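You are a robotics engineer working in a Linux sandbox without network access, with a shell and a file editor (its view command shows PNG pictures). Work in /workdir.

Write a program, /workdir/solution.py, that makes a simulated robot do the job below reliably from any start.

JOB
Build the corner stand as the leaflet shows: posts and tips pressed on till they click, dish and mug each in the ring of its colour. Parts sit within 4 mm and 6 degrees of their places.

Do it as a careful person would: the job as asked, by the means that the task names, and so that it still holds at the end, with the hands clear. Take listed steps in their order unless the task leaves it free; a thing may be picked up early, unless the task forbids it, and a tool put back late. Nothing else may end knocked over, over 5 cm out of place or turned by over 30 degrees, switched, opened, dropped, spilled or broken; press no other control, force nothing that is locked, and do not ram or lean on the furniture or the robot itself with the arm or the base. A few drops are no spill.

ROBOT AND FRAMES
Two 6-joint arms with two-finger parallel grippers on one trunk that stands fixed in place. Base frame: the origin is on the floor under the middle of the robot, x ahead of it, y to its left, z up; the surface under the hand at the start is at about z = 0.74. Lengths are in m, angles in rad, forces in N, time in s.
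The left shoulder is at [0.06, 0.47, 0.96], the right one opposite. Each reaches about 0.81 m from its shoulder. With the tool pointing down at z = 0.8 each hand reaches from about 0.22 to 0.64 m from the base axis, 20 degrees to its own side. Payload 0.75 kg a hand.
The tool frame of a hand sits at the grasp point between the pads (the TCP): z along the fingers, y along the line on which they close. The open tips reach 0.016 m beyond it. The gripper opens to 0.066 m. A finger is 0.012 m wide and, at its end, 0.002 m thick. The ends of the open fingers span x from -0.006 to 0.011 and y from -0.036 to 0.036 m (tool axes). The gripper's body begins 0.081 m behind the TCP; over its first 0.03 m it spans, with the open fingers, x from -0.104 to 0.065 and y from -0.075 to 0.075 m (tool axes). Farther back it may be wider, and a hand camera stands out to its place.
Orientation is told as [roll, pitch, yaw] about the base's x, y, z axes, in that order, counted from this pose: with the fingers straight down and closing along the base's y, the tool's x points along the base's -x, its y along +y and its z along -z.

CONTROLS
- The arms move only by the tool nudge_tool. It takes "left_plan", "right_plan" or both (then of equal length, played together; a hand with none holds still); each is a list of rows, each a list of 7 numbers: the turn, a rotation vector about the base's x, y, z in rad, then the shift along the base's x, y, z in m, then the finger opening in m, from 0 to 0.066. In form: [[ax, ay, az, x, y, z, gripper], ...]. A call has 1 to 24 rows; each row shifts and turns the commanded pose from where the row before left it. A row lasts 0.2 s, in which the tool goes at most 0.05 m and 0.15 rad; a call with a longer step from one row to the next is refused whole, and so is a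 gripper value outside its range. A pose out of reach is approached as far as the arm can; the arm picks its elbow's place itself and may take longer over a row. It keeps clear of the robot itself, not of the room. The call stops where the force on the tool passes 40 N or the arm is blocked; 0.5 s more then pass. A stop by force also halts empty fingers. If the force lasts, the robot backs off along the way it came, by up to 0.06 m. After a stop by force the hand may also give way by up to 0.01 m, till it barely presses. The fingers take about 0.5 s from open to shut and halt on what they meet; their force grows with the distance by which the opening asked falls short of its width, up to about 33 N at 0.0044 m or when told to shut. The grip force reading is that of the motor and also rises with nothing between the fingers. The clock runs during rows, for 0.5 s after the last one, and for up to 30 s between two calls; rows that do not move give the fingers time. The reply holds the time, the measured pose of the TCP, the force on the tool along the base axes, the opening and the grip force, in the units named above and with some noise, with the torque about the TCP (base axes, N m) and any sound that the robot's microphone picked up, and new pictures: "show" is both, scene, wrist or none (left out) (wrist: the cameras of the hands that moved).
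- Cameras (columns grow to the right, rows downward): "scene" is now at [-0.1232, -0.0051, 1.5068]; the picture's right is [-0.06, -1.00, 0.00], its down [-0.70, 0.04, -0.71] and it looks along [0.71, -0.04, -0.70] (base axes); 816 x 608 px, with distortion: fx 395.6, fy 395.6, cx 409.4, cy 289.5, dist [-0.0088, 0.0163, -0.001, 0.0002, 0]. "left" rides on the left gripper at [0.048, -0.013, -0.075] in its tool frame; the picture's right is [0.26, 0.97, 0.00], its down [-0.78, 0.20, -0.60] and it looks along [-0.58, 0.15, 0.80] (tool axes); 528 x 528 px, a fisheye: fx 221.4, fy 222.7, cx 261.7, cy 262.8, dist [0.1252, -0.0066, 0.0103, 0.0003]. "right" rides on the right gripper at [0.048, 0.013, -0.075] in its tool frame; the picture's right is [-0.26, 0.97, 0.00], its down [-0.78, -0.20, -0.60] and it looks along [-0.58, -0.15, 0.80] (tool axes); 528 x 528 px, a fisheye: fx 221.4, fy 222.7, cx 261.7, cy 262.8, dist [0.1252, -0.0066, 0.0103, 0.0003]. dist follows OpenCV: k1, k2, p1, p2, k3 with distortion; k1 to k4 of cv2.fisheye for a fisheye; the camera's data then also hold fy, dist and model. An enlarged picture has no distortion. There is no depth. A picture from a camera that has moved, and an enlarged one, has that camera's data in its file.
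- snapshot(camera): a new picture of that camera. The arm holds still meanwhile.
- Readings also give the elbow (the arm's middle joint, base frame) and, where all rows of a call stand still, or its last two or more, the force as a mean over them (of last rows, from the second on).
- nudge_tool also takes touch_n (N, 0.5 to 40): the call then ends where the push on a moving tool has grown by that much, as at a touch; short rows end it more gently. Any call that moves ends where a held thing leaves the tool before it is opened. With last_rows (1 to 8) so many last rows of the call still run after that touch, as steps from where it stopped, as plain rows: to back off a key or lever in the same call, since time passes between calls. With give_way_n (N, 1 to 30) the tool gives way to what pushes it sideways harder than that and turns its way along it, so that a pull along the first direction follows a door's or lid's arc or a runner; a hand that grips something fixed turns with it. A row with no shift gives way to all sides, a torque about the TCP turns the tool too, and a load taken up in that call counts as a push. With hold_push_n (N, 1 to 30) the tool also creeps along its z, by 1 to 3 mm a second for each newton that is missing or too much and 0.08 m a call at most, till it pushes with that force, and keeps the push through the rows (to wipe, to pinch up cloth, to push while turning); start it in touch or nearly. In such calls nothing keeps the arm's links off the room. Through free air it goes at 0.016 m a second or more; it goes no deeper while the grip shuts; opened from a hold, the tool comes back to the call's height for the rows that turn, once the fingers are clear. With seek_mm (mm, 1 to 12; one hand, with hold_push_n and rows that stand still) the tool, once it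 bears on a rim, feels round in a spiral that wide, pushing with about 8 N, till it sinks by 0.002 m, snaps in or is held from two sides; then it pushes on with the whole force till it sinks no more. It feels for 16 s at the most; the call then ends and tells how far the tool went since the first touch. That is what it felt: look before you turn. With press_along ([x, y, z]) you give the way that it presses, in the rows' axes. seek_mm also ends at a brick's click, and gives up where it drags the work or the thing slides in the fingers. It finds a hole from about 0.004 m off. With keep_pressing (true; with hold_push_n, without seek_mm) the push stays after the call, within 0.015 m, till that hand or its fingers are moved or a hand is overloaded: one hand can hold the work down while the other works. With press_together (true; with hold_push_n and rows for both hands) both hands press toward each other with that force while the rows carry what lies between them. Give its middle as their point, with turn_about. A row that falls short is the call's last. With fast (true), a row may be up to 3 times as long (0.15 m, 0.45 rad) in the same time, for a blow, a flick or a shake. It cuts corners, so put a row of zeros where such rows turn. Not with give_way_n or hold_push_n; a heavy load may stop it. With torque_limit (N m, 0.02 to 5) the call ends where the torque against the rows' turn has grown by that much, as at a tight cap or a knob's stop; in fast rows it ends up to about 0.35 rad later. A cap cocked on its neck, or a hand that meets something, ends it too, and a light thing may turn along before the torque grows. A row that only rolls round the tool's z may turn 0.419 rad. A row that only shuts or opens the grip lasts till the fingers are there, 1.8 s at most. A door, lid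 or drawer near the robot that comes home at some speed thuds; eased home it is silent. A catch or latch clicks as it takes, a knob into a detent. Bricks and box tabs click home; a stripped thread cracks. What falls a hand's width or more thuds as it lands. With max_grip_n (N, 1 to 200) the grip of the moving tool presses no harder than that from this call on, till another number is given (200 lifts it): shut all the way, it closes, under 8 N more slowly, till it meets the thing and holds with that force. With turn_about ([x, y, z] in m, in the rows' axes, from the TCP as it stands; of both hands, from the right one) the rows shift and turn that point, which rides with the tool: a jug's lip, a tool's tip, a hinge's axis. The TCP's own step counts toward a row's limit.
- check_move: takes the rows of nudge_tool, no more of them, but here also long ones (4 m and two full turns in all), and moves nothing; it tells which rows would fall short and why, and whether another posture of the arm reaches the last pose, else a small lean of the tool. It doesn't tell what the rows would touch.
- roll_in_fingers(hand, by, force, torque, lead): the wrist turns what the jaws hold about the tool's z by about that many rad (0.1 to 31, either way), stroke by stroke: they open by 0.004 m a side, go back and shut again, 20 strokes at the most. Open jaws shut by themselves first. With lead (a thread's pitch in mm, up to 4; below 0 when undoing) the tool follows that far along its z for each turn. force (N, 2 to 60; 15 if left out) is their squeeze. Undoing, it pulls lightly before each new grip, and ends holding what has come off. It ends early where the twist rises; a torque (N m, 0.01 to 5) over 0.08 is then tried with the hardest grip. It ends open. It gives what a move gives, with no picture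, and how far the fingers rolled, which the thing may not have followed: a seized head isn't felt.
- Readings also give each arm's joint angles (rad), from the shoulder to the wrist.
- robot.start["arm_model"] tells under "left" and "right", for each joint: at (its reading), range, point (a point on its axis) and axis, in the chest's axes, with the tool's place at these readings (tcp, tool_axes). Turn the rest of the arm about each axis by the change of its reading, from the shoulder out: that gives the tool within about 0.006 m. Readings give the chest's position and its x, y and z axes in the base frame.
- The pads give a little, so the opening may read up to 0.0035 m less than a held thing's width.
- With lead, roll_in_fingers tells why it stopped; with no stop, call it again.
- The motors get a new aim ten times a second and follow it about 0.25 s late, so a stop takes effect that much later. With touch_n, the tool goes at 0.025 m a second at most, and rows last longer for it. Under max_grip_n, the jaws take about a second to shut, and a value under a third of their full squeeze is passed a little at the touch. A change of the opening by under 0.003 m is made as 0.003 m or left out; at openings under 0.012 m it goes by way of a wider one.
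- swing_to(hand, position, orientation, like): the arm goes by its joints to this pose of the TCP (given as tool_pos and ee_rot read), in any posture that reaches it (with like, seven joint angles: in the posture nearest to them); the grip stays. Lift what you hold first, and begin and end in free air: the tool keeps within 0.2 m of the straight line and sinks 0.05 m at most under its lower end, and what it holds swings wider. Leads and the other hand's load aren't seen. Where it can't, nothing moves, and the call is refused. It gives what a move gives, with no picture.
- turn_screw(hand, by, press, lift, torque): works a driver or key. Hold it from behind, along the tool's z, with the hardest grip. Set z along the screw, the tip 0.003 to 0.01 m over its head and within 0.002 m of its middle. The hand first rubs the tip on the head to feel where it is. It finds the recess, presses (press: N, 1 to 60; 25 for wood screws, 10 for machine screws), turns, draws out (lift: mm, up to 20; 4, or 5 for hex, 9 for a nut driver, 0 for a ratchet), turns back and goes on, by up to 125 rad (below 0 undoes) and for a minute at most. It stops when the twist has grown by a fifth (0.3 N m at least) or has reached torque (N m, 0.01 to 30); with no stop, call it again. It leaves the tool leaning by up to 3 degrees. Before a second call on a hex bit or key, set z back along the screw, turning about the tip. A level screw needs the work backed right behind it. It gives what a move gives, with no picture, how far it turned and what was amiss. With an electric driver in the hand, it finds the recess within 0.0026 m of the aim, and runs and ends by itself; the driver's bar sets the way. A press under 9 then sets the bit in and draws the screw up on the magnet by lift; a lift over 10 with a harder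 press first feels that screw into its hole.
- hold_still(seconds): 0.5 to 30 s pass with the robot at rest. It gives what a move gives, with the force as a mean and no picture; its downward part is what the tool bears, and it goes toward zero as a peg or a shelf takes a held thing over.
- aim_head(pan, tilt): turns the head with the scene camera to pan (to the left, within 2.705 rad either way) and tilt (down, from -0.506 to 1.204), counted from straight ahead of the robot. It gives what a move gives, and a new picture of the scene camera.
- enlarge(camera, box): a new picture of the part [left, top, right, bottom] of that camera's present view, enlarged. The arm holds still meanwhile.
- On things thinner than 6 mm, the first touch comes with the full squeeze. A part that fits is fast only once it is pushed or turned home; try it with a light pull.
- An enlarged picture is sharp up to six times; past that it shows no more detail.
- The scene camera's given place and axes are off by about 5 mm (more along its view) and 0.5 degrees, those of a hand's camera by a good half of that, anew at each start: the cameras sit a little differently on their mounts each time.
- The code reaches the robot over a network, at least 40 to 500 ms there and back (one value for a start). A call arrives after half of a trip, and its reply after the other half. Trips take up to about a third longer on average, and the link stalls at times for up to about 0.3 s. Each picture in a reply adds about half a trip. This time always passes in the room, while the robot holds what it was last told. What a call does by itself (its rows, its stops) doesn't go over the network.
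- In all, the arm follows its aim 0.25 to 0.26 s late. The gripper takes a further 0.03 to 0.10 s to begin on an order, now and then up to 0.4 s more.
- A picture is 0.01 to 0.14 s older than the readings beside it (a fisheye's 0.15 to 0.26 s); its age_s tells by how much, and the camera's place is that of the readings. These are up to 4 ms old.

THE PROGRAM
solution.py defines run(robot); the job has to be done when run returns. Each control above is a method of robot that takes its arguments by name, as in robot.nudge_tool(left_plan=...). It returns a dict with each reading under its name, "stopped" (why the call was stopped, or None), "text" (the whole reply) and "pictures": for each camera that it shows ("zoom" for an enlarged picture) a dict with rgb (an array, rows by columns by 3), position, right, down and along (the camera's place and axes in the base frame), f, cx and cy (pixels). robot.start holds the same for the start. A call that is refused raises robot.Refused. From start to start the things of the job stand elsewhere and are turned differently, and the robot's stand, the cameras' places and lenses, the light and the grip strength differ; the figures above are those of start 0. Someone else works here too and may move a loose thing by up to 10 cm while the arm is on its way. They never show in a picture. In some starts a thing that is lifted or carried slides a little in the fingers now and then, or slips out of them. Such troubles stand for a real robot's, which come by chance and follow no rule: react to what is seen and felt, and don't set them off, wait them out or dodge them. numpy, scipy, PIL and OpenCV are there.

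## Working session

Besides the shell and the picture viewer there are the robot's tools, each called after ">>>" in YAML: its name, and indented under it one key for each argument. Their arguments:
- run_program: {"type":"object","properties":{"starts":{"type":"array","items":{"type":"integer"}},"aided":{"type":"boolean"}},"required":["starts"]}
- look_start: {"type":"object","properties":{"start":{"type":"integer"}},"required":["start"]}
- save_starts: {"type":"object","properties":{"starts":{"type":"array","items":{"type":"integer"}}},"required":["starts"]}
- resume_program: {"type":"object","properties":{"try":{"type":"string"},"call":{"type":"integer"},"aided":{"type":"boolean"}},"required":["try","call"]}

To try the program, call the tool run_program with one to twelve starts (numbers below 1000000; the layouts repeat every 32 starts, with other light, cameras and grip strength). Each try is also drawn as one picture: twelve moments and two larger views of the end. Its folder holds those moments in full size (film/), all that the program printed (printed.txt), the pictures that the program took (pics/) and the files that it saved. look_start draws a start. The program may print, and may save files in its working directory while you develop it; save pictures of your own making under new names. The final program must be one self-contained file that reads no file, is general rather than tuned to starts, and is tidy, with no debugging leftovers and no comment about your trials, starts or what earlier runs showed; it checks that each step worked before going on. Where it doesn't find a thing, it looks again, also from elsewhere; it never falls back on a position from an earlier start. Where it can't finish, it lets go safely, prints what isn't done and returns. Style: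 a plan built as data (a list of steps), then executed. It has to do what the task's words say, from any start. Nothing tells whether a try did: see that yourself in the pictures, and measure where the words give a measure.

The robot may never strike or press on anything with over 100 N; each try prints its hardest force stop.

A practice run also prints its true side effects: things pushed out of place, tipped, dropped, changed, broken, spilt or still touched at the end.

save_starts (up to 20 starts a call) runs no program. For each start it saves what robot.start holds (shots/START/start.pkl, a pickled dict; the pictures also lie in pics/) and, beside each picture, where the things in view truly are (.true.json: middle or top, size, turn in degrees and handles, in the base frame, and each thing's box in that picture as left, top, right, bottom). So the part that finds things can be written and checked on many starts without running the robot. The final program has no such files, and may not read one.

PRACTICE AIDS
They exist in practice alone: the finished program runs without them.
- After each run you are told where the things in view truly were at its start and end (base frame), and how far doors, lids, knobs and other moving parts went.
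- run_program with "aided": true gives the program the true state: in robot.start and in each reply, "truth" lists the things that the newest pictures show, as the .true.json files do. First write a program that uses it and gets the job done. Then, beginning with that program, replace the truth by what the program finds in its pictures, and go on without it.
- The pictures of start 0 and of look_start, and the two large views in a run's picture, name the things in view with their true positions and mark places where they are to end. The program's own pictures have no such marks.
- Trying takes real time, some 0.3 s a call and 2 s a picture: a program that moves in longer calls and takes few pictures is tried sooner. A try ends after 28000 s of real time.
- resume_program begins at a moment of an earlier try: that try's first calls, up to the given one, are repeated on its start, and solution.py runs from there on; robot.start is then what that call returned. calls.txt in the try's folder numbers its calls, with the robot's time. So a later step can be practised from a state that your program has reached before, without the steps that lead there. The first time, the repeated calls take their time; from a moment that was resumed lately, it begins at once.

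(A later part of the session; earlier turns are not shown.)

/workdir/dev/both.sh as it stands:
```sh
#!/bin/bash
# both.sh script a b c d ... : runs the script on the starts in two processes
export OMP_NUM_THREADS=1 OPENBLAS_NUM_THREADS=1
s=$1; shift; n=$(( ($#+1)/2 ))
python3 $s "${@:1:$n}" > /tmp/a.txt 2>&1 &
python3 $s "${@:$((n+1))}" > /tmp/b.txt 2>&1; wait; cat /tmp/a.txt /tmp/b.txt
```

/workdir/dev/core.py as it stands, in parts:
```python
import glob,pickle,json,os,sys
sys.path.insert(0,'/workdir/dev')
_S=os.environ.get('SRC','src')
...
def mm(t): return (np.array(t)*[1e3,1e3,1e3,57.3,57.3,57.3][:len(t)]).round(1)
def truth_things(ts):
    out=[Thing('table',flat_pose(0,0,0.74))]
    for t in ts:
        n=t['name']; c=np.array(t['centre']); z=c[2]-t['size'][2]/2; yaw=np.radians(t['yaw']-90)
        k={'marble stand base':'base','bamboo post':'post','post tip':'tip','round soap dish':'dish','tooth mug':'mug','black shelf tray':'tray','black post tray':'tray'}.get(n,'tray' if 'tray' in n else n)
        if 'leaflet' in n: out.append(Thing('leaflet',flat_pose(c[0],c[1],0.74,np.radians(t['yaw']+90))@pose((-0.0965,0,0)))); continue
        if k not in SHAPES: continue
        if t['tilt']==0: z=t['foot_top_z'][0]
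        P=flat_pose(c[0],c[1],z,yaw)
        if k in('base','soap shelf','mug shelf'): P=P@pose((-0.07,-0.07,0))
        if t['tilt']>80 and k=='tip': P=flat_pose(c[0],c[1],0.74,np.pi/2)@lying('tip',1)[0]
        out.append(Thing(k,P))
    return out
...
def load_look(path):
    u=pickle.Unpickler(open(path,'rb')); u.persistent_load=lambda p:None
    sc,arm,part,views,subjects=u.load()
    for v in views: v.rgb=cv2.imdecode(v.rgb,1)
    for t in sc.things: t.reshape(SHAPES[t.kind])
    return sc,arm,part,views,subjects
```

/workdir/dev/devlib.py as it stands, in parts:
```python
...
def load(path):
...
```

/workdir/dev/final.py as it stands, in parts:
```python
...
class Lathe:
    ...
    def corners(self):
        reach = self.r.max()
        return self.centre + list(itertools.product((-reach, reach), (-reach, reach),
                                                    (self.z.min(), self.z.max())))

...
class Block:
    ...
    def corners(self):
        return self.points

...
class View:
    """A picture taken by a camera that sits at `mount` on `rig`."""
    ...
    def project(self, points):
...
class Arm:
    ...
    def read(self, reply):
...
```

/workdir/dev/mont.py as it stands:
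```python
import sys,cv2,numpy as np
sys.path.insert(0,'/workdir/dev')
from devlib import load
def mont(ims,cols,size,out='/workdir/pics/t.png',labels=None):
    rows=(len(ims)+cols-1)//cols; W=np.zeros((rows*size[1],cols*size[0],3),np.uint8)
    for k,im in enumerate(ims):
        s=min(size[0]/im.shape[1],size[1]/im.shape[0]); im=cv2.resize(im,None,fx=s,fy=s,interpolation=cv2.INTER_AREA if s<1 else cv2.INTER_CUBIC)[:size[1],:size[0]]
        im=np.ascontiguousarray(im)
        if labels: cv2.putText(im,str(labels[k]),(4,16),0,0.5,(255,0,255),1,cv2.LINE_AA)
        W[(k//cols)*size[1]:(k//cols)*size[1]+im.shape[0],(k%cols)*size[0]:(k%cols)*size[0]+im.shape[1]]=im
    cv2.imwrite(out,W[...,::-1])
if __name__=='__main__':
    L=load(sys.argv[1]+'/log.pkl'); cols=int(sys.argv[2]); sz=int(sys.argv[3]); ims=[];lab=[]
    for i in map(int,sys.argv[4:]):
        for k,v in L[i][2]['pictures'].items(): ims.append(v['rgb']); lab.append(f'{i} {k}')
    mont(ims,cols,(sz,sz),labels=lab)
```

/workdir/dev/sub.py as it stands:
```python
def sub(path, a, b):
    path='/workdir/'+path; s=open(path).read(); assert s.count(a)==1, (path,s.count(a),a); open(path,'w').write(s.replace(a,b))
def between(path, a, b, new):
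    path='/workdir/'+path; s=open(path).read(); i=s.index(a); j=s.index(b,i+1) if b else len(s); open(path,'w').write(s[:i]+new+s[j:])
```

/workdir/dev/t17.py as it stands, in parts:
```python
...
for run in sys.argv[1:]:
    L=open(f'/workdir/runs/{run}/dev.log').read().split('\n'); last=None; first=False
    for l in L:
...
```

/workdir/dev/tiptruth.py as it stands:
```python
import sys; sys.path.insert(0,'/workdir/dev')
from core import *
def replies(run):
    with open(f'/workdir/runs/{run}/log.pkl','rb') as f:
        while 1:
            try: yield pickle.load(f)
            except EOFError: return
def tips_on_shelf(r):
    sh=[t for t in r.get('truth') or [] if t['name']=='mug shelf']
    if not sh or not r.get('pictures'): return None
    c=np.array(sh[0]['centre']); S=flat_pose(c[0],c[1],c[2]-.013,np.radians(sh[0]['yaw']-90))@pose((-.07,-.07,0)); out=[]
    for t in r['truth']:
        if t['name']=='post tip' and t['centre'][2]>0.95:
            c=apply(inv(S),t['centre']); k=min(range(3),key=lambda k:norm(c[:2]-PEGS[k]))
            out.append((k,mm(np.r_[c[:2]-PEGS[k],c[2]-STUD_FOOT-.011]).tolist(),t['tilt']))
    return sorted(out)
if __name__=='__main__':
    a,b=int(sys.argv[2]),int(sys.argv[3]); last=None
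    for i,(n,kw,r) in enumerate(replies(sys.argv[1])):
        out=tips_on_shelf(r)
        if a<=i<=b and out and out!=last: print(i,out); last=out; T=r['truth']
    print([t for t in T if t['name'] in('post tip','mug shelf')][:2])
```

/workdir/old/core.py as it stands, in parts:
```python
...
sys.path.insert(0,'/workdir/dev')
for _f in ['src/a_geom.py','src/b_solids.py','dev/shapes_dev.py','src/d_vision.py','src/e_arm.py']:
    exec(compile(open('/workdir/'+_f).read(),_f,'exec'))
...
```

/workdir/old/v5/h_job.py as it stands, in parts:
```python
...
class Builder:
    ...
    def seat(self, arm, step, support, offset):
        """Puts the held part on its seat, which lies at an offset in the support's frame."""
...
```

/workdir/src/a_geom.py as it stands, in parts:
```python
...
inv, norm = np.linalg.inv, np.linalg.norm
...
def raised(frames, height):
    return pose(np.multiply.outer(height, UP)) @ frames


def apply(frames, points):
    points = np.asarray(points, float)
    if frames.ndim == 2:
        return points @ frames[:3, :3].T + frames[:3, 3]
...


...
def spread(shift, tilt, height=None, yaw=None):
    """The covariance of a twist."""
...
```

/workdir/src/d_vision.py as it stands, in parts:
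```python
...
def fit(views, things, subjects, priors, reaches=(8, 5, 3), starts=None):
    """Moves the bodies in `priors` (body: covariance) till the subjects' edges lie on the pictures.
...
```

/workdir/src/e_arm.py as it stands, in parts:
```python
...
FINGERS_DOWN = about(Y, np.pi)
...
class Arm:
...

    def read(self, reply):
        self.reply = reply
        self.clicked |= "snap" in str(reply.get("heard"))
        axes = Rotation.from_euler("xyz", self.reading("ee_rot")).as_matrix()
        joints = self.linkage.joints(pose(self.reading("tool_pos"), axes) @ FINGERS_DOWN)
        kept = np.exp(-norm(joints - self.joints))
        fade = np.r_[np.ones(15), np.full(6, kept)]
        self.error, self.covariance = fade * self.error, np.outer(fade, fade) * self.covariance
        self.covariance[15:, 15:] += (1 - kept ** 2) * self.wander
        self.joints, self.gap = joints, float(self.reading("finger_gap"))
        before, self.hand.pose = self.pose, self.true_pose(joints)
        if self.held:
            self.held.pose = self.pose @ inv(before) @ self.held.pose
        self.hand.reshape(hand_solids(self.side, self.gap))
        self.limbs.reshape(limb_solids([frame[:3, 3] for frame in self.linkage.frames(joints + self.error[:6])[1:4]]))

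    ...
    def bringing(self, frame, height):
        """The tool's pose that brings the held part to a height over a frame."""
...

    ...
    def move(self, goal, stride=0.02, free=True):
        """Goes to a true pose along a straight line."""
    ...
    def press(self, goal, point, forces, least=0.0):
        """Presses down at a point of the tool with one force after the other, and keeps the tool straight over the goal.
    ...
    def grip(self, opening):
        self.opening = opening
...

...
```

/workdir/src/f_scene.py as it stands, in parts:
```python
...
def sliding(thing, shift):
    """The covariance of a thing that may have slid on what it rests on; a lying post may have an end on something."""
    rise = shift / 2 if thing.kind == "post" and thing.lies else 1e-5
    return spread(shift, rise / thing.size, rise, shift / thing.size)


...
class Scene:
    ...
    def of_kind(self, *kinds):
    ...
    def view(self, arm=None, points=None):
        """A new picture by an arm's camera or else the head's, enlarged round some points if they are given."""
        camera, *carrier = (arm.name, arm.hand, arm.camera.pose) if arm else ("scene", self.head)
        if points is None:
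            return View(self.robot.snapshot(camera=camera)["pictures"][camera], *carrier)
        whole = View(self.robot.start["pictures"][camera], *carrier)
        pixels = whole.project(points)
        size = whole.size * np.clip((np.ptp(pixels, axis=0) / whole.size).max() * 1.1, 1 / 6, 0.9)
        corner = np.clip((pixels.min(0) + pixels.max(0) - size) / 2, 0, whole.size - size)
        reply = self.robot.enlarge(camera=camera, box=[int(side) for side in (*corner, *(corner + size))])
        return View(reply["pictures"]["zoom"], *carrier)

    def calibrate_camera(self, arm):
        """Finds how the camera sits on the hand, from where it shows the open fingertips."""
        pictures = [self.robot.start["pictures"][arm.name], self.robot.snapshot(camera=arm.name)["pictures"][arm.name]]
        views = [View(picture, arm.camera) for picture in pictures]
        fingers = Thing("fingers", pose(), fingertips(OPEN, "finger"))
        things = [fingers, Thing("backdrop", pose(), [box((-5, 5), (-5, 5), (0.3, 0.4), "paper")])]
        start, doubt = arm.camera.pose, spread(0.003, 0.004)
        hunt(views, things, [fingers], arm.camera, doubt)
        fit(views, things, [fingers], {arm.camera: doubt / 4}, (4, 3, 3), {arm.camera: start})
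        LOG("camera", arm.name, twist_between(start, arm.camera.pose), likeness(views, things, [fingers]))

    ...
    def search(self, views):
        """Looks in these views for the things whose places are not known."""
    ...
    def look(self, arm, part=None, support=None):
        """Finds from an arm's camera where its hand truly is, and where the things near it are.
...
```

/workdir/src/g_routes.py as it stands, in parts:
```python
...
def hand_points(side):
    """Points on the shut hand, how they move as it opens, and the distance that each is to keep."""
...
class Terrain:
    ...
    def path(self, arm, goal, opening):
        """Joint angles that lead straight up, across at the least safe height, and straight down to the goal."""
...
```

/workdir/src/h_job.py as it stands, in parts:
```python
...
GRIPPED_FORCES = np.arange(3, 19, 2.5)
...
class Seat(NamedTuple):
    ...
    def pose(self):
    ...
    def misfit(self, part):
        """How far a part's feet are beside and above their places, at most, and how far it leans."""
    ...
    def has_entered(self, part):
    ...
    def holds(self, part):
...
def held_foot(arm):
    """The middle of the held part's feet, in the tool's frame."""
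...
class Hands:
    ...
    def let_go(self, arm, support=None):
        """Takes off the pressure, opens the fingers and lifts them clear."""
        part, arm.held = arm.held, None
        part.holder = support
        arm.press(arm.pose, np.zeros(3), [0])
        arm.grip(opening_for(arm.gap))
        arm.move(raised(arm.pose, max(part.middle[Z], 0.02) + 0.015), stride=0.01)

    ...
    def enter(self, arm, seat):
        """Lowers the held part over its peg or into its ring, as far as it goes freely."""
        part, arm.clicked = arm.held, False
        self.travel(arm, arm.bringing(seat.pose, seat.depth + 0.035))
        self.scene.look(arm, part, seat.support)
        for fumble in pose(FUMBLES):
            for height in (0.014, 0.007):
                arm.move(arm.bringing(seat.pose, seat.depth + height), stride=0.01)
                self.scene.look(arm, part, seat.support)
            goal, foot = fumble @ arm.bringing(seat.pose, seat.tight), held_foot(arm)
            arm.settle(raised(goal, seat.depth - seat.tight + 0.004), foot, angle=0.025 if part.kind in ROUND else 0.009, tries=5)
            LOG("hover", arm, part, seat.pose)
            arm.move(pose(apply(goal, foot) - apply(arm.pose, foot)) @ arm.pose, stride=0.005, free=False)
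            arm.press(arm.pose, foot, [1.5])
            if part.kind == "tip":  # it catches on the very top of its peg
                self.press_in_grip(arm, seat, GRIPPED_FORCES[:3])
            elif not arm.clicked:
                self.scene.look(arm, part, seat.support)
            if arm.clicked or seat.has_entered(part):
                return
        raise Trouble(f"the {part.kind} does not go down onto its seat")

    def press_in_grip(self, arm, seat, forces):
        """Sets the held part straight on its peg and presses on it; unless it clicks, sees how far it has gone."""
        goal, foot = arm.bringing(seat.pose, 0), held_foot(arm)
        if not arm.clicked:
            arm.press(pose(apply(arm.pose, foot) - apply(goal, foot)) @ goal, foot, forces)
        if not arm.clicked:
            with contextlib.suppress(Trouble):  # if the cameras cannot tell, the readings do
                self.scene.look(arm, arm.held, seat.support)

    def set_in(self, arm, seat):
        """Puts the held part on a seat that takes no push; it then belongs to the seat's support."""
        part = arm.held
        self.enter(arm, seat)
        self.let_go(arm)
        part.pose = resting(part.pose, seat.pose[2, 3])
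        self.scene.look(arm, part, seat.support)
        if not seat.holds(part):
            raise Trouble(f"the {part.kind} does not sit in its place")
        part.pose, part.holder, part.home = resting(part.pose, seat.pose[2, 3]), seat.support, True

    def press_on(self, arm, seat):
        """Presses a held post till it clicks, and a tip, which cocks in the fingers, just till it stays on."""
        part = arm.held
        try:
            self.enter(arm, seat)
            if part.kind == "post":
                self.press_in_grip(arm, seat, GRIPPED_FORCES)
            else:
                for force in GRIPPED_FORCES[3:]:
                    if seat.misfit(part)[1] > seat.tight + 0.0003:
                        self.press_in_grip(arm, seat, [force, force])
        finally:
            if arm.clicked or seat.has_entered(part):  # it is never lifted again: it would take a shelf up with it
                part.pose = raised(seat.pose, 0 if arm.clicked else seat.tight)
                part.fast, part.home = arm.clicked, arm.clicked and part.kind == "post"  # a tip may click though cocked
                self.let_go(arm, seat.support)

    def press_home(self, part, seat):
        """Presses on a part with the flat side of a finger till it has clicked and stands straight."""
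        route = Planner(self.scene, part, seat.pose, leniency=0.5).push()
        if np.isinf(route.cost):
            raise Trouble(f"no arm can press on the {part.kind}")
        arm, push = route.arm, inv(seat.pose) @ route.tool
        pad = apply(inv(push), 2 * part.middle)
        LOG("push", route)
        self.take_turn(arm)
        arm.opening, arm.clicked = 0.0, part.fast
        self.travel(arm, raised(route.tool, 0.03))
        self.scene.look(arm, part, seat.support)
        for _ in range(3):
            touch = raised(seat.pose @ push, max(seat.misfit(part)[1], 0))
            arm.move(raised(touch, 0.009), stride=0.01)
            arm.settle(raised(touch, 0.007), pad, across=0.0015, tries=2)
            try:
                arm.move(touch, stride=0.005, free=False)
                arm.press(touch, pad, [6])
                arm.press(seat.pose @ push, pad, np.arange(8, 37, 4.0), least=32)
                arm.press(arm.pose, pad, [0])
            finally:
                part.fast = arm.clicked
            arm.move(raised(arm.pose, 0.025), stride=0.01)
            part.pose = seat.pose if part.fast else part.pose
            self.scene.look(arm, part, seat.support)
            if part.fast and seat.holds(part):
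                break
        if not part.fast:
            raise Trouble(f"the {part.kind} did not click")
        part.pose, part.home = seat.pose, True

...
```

```bash
cd /workdir; cat > dev/t33.py <<'E'
# offline: the pressed looks of held tips with different priors, against the truth
import sys,re; sys.path.insert(0,'/workdir/dev')
from core import *
from tiptruth import replies,tips_on_shelf
for run in sys.argv[1:]:
    L=open(f'runs/{run}/dev.log').read().split('\n'); todo=[]
    for i,l in enumerate(L):
        m=re.match(r'\s*(\d+)\s+\d+\s+look#(\d+).*inhand',l)
        if m and glob.glob(f'runs/{run}/dbg{int(m[2]):03d}_tip*'):
            prev=next(p for p in L[i-1::-1] if 'ways' not in p and ' T ' not in p)
            if re.search(r'press (8|1\d)\.',prev) : todo.append((int(m[1]),int(m[2])))
    T={i:tips_on_shelf(r) for i,(n,kw,r) in enumerate(replies(run)) if any(c-1<=i<=c for c,_ in todo)}
    for call,n in todo:
        if not os.path.exists(f'runs/{run}/look{n:03d}.pk'): continue
        k=n-1-('033' in run)
        _,a0,p0,_,_=load_look(f'runs/{run}/look{k:03d}.pk'); out=[]
        for name,doubt in (('fixed',spread(1e-5,1e-4)),('peg',ON_PEG_DOUBT),('tight',spread(0.0003,0.03,height=0.001))):
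            sc,arm,part,views,subjects=load_look(f'runs/{run}/look{n:03d}.pk'); sh,=sc.of_kind('mug shelf')
            peg=min(range(3),key=lambda j:norm(apply(sh.pose,(*PEGS[j],0))-part.place)); seat=sh.pose@pose((*PEGS[peg],STUD_FOOT))
            if name=='fixed': out.append('was %s'%mm(part.place-seat[:3,3]))
            part.pose=arm.pose@inv(a0.pose)@p0.pose
            fit(views,sc.bodies,subjects,{arm.hand:spread(0.001,0.005),part:doubt,sc.head:CAMERA_DOUBT/10})
            out.append('%s %s'%(name,mm(part.place-seat[:3,3])))
        t=[x for x in (T.get(call) or T.get(call-1) or []) if x[0]==peg]
        print(run[4:],n,'true',t[0][1:] if t else '',re.sub(r'\s+',' ',' '.join(out)),flush=True)
E
bash dev/both.sh dev/t33.py 035_start{0,20,24,26,28,30,31} 033_start{3,6,19,25}; grep -B6 "PRINT Trouble" runs/035_start24/dev.log runs/035_start31/dev.log | cut -c18-200
```

```text
start0 73 true ([0.0, 0.2, 6.0], 3) was [0.9 2.6 5.4] fixed [-1.4 -0.9 6.3] peg [-0.9 -0.2 6.1] tight [-1.3 -0.7 6. ]
start0 74 true ([0.2, 1.1, 4.0], 7) was [-0.6 -0.1 5.6] fixed [-0.1 0.9 4. ] peg [-0. 0.5 4.4] tight [-0.1 0.8 3.7]
start0 75 true ([0.0, -0.6, 5.0], 2) was [0.2 0.7 4.5] fixed [-0.3 -0.1 5. ] peg [-0.3 -0. 4.8] tight [-0.3 -0.1 4.8]
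start0 83 true ([-1.4, -1.4, 6.0], 7) was [0.5 0.3 5.7] fixed [1. 0.3 6.2] peg [1. 0.4 5.6] tight [1. 0.4 5.9]
start0 84 true ([-0.4, -1.6, 4.0], 3) was [0.7 0.4 4.6] fixed [0.9 0.5 4.3] peg [0.9 0.5 4.4] tight [0.9 0.5 4.5]
start20 78 true ([0.6, 0.1, 5.0], 2) was [0.9 0. 3.7] fixed [-0.7 0. 4.6] peg [-0.4 0.4 4.8] tight [-0.7 0.1 4.5]
start20 86 true ([-0.5, 0.0, 6.0], 2) was [-0.1 0.1 5.9] fixed [ 0.7 -0. 5.6] peg [0.5 0. 5.6] tight [0.7 0. 5.6]
start20 87 true ([0.8, -0.6, 5.0], 4) was [ 1.1 -0.1 3.3] fixed [-0.4 0.4 4. ] peg [-0.2 0.3 4.1] tight [-0.3 0.4 4. ]
start20 97 true ([-0.5, -0.4, 5.0], 0) was [4.7 0.7 3.4] fixed [0.2 0.4 4.8] peg [0.2 0.5 5. ] tight [0.2 0.5 4.9]
start24 68 true ([1.0, 0.7, 5.0], 6) was [1.6 0.5 3.7] fixed [-0.4 -0.5 4.5] peg [-0.3 -0.3 5. ] tight [-0.4 -0.5 4.7]
start24 78 true ([-1.5, -0.2, 6.0], 3) was [-0.9 0.3 6.6] fixed [0.2 0.1 6.3] peg [-0.5 0.1 6.5] tight [-0.1 0.1 6.4]
start24 79 true ([-0.7, -1.4, 5.0], 0) was [-1. 0.3 5. ] fixed [-0.9 0.4 4.8] peg [-1. 0.2 5.1] tight [-0.9 0.3 5. ]
start24 87 true ([-1.6, -0.2, 3.0], 2) was [-0.1 0. 3.4] fixed [-0. -0.3 3.3] peg [-0.2 0. 3.4] tight [-0.1 -0.2 3.4]
start26 69 true ([0.7, -0.2, 6.0], 2) was [1.3 0.4 3.9] fixed [0.2 0.3 5.2] peg [0.3 0.3 5.2] tight [0.2 0.3 5.2]
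start26 88 true ([1.5, 0.7, 5.0], 9) was [ 5.2 -0.6 0.6] fixed [1.4 0.1 3.6] peg [ 1.3 -0.2 2.8] tight [ 1.3 -0. 2.3]
start28 73 true ([-0.0, -0.8, 6.0], 1) was [0.2 0.5 5.4] fixed [0.2 0.6 5.4] peg [0.2 0.5 5.4] tight [0.2 0.6 5.4]
start28 74 true ([0.2, 0.1, 5.0], 1) was [0.2 0.5 4.5] fixed [0.2 0.6 4.6] peg [0.2 0.4 4.5] tight [0.2 0.5 4.5]
start28 82 true ([-0.5, 0.1, 3.0], 5) was [-0.6 0.1 2.8] fixed [-0.2 0.4 3.5] peg [-0.2 0.2 2.8] tight [-0.3 0.1 2.8]
start30 91 true ([0.6, -0.1, 5.0], 0) was [0.5 0.2 4.9] fixed [0.7 0.3 4.5] peg [0.6 0.2 4.7] tight [0.7 0.2 4.6]
start30 99 true ([1.2, -0.9, 2.0], 6) was [ 1.6 -0.9 1. ] fixed [ 1.3 -0.2 0.9] peg [ 1.4 -0.2 1.1] tight [ 1.3 -0.3 1. ]
start31 76 true ([-1.2, 1.3, 4.0], 5) was [-0.1 0.5 4.5] fixed [ 0.5 -0.4 4.9] peg [0.5 0.1 4.3] tight [ 0.5 -0.2 4.5]
start31 84 true ([0.1, -1.2, 4.0], 3) was [0.2 0.4 4.8] fixed [0.6 0.9 4.3] peg [0.7 0.7 4.4] tight [0.7 0.8 4.5]
start31 92 true ([0.0, 1.6, 4.0], 5) was [0.3 0.1 3.7] fixed [-0.2 0.6 4. ] peg [0.2 0.2 3.7] tight [-0.1 0.5 3.7]
dev.log-475 1296   down [ 0.2  0.4 -0.5  0.7  0.3 -2.3]
dev.log-475 1298 ROUTE tip on the x left cost 2.5 lean 0.80 w20 [ 0.335 -0.021  0.745] [-1.34 -0.32  0.85  0.89  1.19 -1.91]
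dev.log-479 1314 ways [0.82 0.82 0.36 0.45 0.27 0.25 0.41 0.38 0.35 0.43 0.35 0.33 0.28 0.27 0.5 ]
dev.log-479 1316   look#71 q [0.79 0.79] hand [-1.3 -1.7  0.   0.  -0.3  0.3]  part [-2. -0. -0.] err [ 0.  -2.8  0. ] tilt 0
dev.log-482 1324 ways [0.76 0.75 0.52 0.46 0.28 0.43 0.32 0.09 0.46 0.49 0.33 0.3  0.27 0.27 0.3 ]
dev.log-482 1325   look#72 q [0.79 0.77] hand [ 0.5 -1.1  0.5 -0.2  0.2  0.2]  part [ 0.2 -0.3  0. ] err [ 0.6 -3.2  0. ] tilt 0
dev.log:486 1331 PRINT Trouble: the left arm stopped: left hand out of reach, approached as far as the arm can

dev.log-466 1332   down [-0.6 -0.5  1.1 -0.1  0.1 -0.1]
dev.log-466 1334 ROUTE tip on the x left cost 1.9 lean 0.50 w20 [ 0.299 -0.128  0.745] [-1.28 -0.36  0.79  0.39  0.68 -0.58]
dev.log-469 1347 ways [0.86 0.86 0.24 0.2  0.32 0.36 0.46 0.53 0.37 0.27 0.41 0.34 0.36 0.43 0.54]
dev.log-469 1349   look#69 q [0.91 0.86] hand [-0.6 -0.2 -1.  -0.  -0.1  0.2]  part [-0.2  1.1  0. ] err [ 1.8 -0.2 -0. ] tilt 0
dev.log-472 1356 ways [ 0.01  0.01  0.   -0.   -0.01  0.01  0.   -0.    0.01 -0.01 -0.01  0.   -0.01 -0.01  0.01]
dev.log-472 1357   look#70 q [0.64 0.01] hand [-0.4 -0.1  0.3 -0.1 -0.1 -0. ]  part [ 7.7 -8.   0. ] err [-47.2  18.8  -0. ] tilt 0
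dev.log:472 1357 PRINT Trouble: the left camera does not show the tip where expected
```

```bash
cd /workdir; python3 - <<'E'
import sys; sys.path.insert(0,'/workdir/dev')
from core import *
from tiptruth import replies
for i,(n,kw,r) in enumerate(replies('035_start24')):
    if i in(485,486):
        T=pose(r['left_tool_pos'],Rotation.from_euler("xyz", r['left_ee_rot']).as_matrix())@FINGERS_DOWN
        P=apply(T,hand_points(1)[0]); print(r['left_tool_pos'],r['left_joint angles'],[r[k] for k in r if 'reach' in k],'bulge',apply(T,HAND_BULGE),'minx',P[P[:,0].argmin()],'wrist',T[:3,3]-.2*T[:3,2])
    if i>486: break
E
awk '$1>=483 && $1<=500' runs/035_start24/dev.log | cut -c1-170; python3 - <<'E'
import pickle,numpy as np
s=pickle.load(open('/workdir/shots/0/start.pkl','rb')); print(np.round(s['arm_model']['left']['range'],3), np.round(s['arm_model']['left']['at'],3))
E
```

```text
[0.3301, -0.0356, 0.7845] [1.321, 1.23, 0.0, 0.607, -0.756, 1.557, 1.958] [] bulge [[ 0.3084 -0.0445  0.9697]] minx [ 0.1469 -0.0936  0.9211] wrist [ 0.2056 -0.1039  0.9254]
[0.3283, -0.0283, 0.7755] [1.321, 1.23, 0.0, 0.641, -0.756, 1.557, 1.976] ['row 2 (row 2: joint 2 at its end (1 is at the shoulder); short by 0.005 m and 0.017 rad)'] bulge [[ 0.3071 -0.0415  0.9605]] minx [ 0.1462 -0.0916  0.9111] wrist [ 0.205  -0.1012  0.9151]
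486 1331 PRINT Trouble: the left arm stopped: left hand out of reach, approached as far as the arm can
496 1355 ROUTE tip on the x left cost 2.5 lean 0.70 w20 [ 0.334 -0.021  0.745] [-1.3  -0.43  1.02  0.85  1.   -1.81]
500 1370 ways [0.86 0.85 0.45 0.47 0.28 0.4  0.25 0.26 0.52 0.47 0.24 0.35 0.37 0.25 0.46]
500 1372   look#73 q [0.85 0.87] hand [-0.4 -1.4 -0.5  0.2 -0.3  0.2]  part [-0.6 -0.9 -0. ] err [-0.2 -2.8  0. ] tilt 0
[[-3.054  3.054]
 [-1.815  1.222]
 [ 0.     0.   ]
 [ 0.035  3.107]
 [-3.054  3.054]
 [-1.833  2.199]
 [-3.054  3.054]] [1.019 0.833 0.    0.62  0.003 1.707 1.013]
```

```bash
cd /workdir; cat > /tmp/e3.py <<'E'
import sys; sys.path.insert(0,'/workdir/dev')
from sub import *
H='src/h_job.py'; F='src/f_scene.py'; A='src/e_arm.py'
sub(F,'''    return spread(shift, rise / thing.size, rise, shift / thing.size)''',
'''    yaw = 1e-5 if thing.kind in ROUND and not thing.lies else shift / thing.size
    return spread(shift, rise / thing.size, rise, yaw)''')
# clicks in every reply
sub(A,'''    def read(self, reply):
        self.reply = reply
        self.clicked |= "snap" in str(reply.get("heard"))
''','''    def listen(self, reply):
        self.clicked |= "snap" in str(reply.get("heard"))

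    def read(self, reply):
        self.reply = reply
        self.listen(reply)
''')
between(F,'        if points is None:\n            return View(self.robot.snapshot','    def calibrate_camera(','''        if points is None:
            reply = self.robot.snapshot(camera=camera)
        else:
            whole = View(self.robot.start["pictures"][camera], *carrier)
            pixels = whole.project(points)
            size = whole.size * np.clip((np.ptp(pixels, axis=0) / whole.size).max() * 1.1, 1 / 6, 0.9)
            corner = np.clip((pixels.min(0) + pixels.max(0) - size) / 2, 0, whole.size - size)
            reply = self.robot.enlarge(camera=camera, box=[int(side) for side in (*corner, *(corner + size))])
        for listener in self.arms:
            listener.listen(reply)
        return View(reply["pictures"][camera if points is None else "zoom"], *carrier)

''')
sub(H,"arm.move(raised(arm.pose, max(part.middle[Z], 0.02) + 0.015), stride=0.01)",
      "arm.move(raised(arm.pose, max(part.corners[:, Z].max() - arm.pose[2, 3], 0) + 0.035), stride=0.01)")
between(H,'            if part.kind == "tip":  # it catches','            elif not arm.clicked:','''            if part.kind == "tip":
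                self.start_tip(arm, seat)
''')
between(H,'    def press_in_grip(','    def set_in(','''    def press_in_grip(self, arm, seat, forces):
        """Sets the held part straight on its peg, and presses on it unless it has clicked."""
        goal, foot = arm.bringing(seat.pose, 0), held_foot(arm)
        if not arm.clicked:
            arm.press(pose(apply(arm.pose, foot) - apply(goal, foot)) @ goal, foot, forces)

    def start_tip(self, arm, seat):
        """Presses a held tip just so far that it stays on: a harder push would cock it in the fingers."""
        for forces in GRIPPED_FORCES[:3], *zip(GRIPPED_FORCES[3:], GRIPPED_FORCES[3:]):
            self.press_in_grip(arm, seat, forces)
            with contextlib.suppress(Trouble):  # too little of the tip shows by now: it is taken to be where the hand is
                self.scene.look(arm, support=seat.support)
            beside, above, _ = seat.misfit(arm.held)
            if arm.clicked or above < seat.tight + 0.0003 or beside > 0.004:
                return

''')
between(H,'    def press_on(','    def press_home(','''    def press_on(self, arm, seat):
        """Puts the held part on its peg, and presses it down as far as can be done in the grip."""
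        part, entered = arm.held, False
        try:
            self.enter(arm, seat)
            entered = True
            if part.kind == "post":
                self.press_in_grip(arm, seat, GRIPPED_FORCES)
        finally:
            if entered or arm.clicked or seat.has_entered(part):  # it is never lifted: it would take a shelf up with it
                part.pose = raised(seat.pose, 0 if arm.clicked else seat.tight)
                try:
                    self.let_go(arm, seat.support)
                finally:
                    part.fast, part.home = arm.clicked, arm.clicked and part.kind == "post"  # a tip may click cocked

''')
sub(H,'''        for _ in range(3):
            touch = raised(seat.pose @ push''','''        for again in (False, True, True):
            touch = raised(seat.pose @ push''')
sub(H,'''                arm.press(arm.pose, pad, [0])
            finally:
                part.fast = arm.clicked
            arm.move(raised(arm.pose, 0.025), stride=0.01)
''','''                arm.press(arm.pose, pad, [0])
                arm.move(raised(arm.pose, 0.025), stride=0.01)
            finally:
                part.fast = arm.clicked
''')
sub(H,"            if part.fast and seat.holds(part):\n","            if part.fast and (again or seat.holds(part)):\n")
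E
python3 /tmp/e3.py; grep -n "def enter" -A100 src/h_job.py | sed -n 1,30p
```

```text
127:    def enter(self, arm, seat):
128-        """Lowers the held part over its peg or into its ring, as far as it goes freely."""
129-        part, arm.clicked = arm.held, False
130-        self.travel(arm, arm.bringing(seat.pose, seat.depth + 0.035))
131-        self.scene.look(arm, part, seat.support)
132-        for fumble in pose(FUMBLES):
133-            for height in (0.014, 0.007):
134-                arm.move(arm.bringing(seat.pose, seat.depth + height), stride=0.01)
135-                self.scene.look(arm, part, seat.support)
136-            goal, foot = fumble @ arm.bringing(seat.pose, seat.tight), held_foot(arm)
137-            arm.settle(raised(goal, seat.depth - seat.tight + 0.004), foot, angle=0.025 if part.kind in ROUND else 0.009, tries=5)
138-            LOG("hover", arm, part, seat.pose)
139-            arm.move(pose(apply(goal, foot) - apply(arm.pose, foot)) @ arm.pose, stride=0.005, free=False)
140-            arm.press(arm.pose, foot, [1.5])
141-            if part.kind == "tip":
142-                self.start_tip(arm, seat)
143-            elif not arm.clicked:
144-                self.scene.look(arm, part, seat.support)
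145-            if arm.clicked or seat.has_entered(part):
146-                return
147-        raise Trouble(f"the {part.kind} does not go down onto its seat")
148-
149-    def press_in_grip(self, arm, seat, forces):
150-        """Sets the held part straight on its peg, and presses on it unless it has clicked."""
151-        goal, foot = arm.bringing(seat.pose, 0), held_foot(arm)
152-        if not arm.clicked:
153-            arm.press(pose(apply(arm.pose, foot) - apply(goal, foot)) @ goal, foot, forces)
154-
155-    def start_tip(self, arm, seat):
156-        """Presses a held tip just so far that it stays on: a harder push would cock it in the fingers."""
```

```bash
cd /workdir && ls && ls dev src && python3 -c "import sys;sys.path.insert(0,'dev');import core; print('ok')" && wc -l src/*.py
```

```text
dev
old
pics
runs
shots
solution.py
src
start0
dev:
__pycache__
both.sh
brief.sh
build.py
cal1.py
cal2.py
calls.py
cfg.json
core.py
devlib.py
endtruth.py
exp.py
final.py
found10.pk
found13.pk
found15.pk
found18.pk
found2.pk
found21.pk
found25.pk
found3.pk
found30.pk
found31.pk
found4.pk
found7.pk
hover.py
kin.pkl
m1.py
mont.py
patch.py
prof.py
refit.py
runner.py
shapes_dev.py
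show.py
stiff.pk
stub.py
sub.py
t1.py
t10.py
t11.py
t12.py
t13.py
t14.py
t15.py
t16.py
t17.py
t18.py
t19.py
t2.py
t20.py
t21.py
t22.py
t23.py
t24.py
t25.py
t26.py
t27.py
t28.py
t29.py
t3.py
t30.py
t31.py
t32.py
t33.py
t4.py
t5.py
t6.py
t7.py
t8.py
t9.py
tipstats.py
tiptruth.py
tops.py
v8.py
v9.py

src:
a_geom.py
b_solids.py
c_shapes.py
d_vision.py
e_arm.py
f_scene.py
g_routes.py
h_job.py
ok
    96 src/a_geom.py
   190 src/b_solids.py
   119 src/c_shapes.py
   313 src/d_vision.py
   242 src/e_arm.py
   345 src/f_scene.py
   251 src/g_routes.py
   434 src/h_job.py
  1990 total
```

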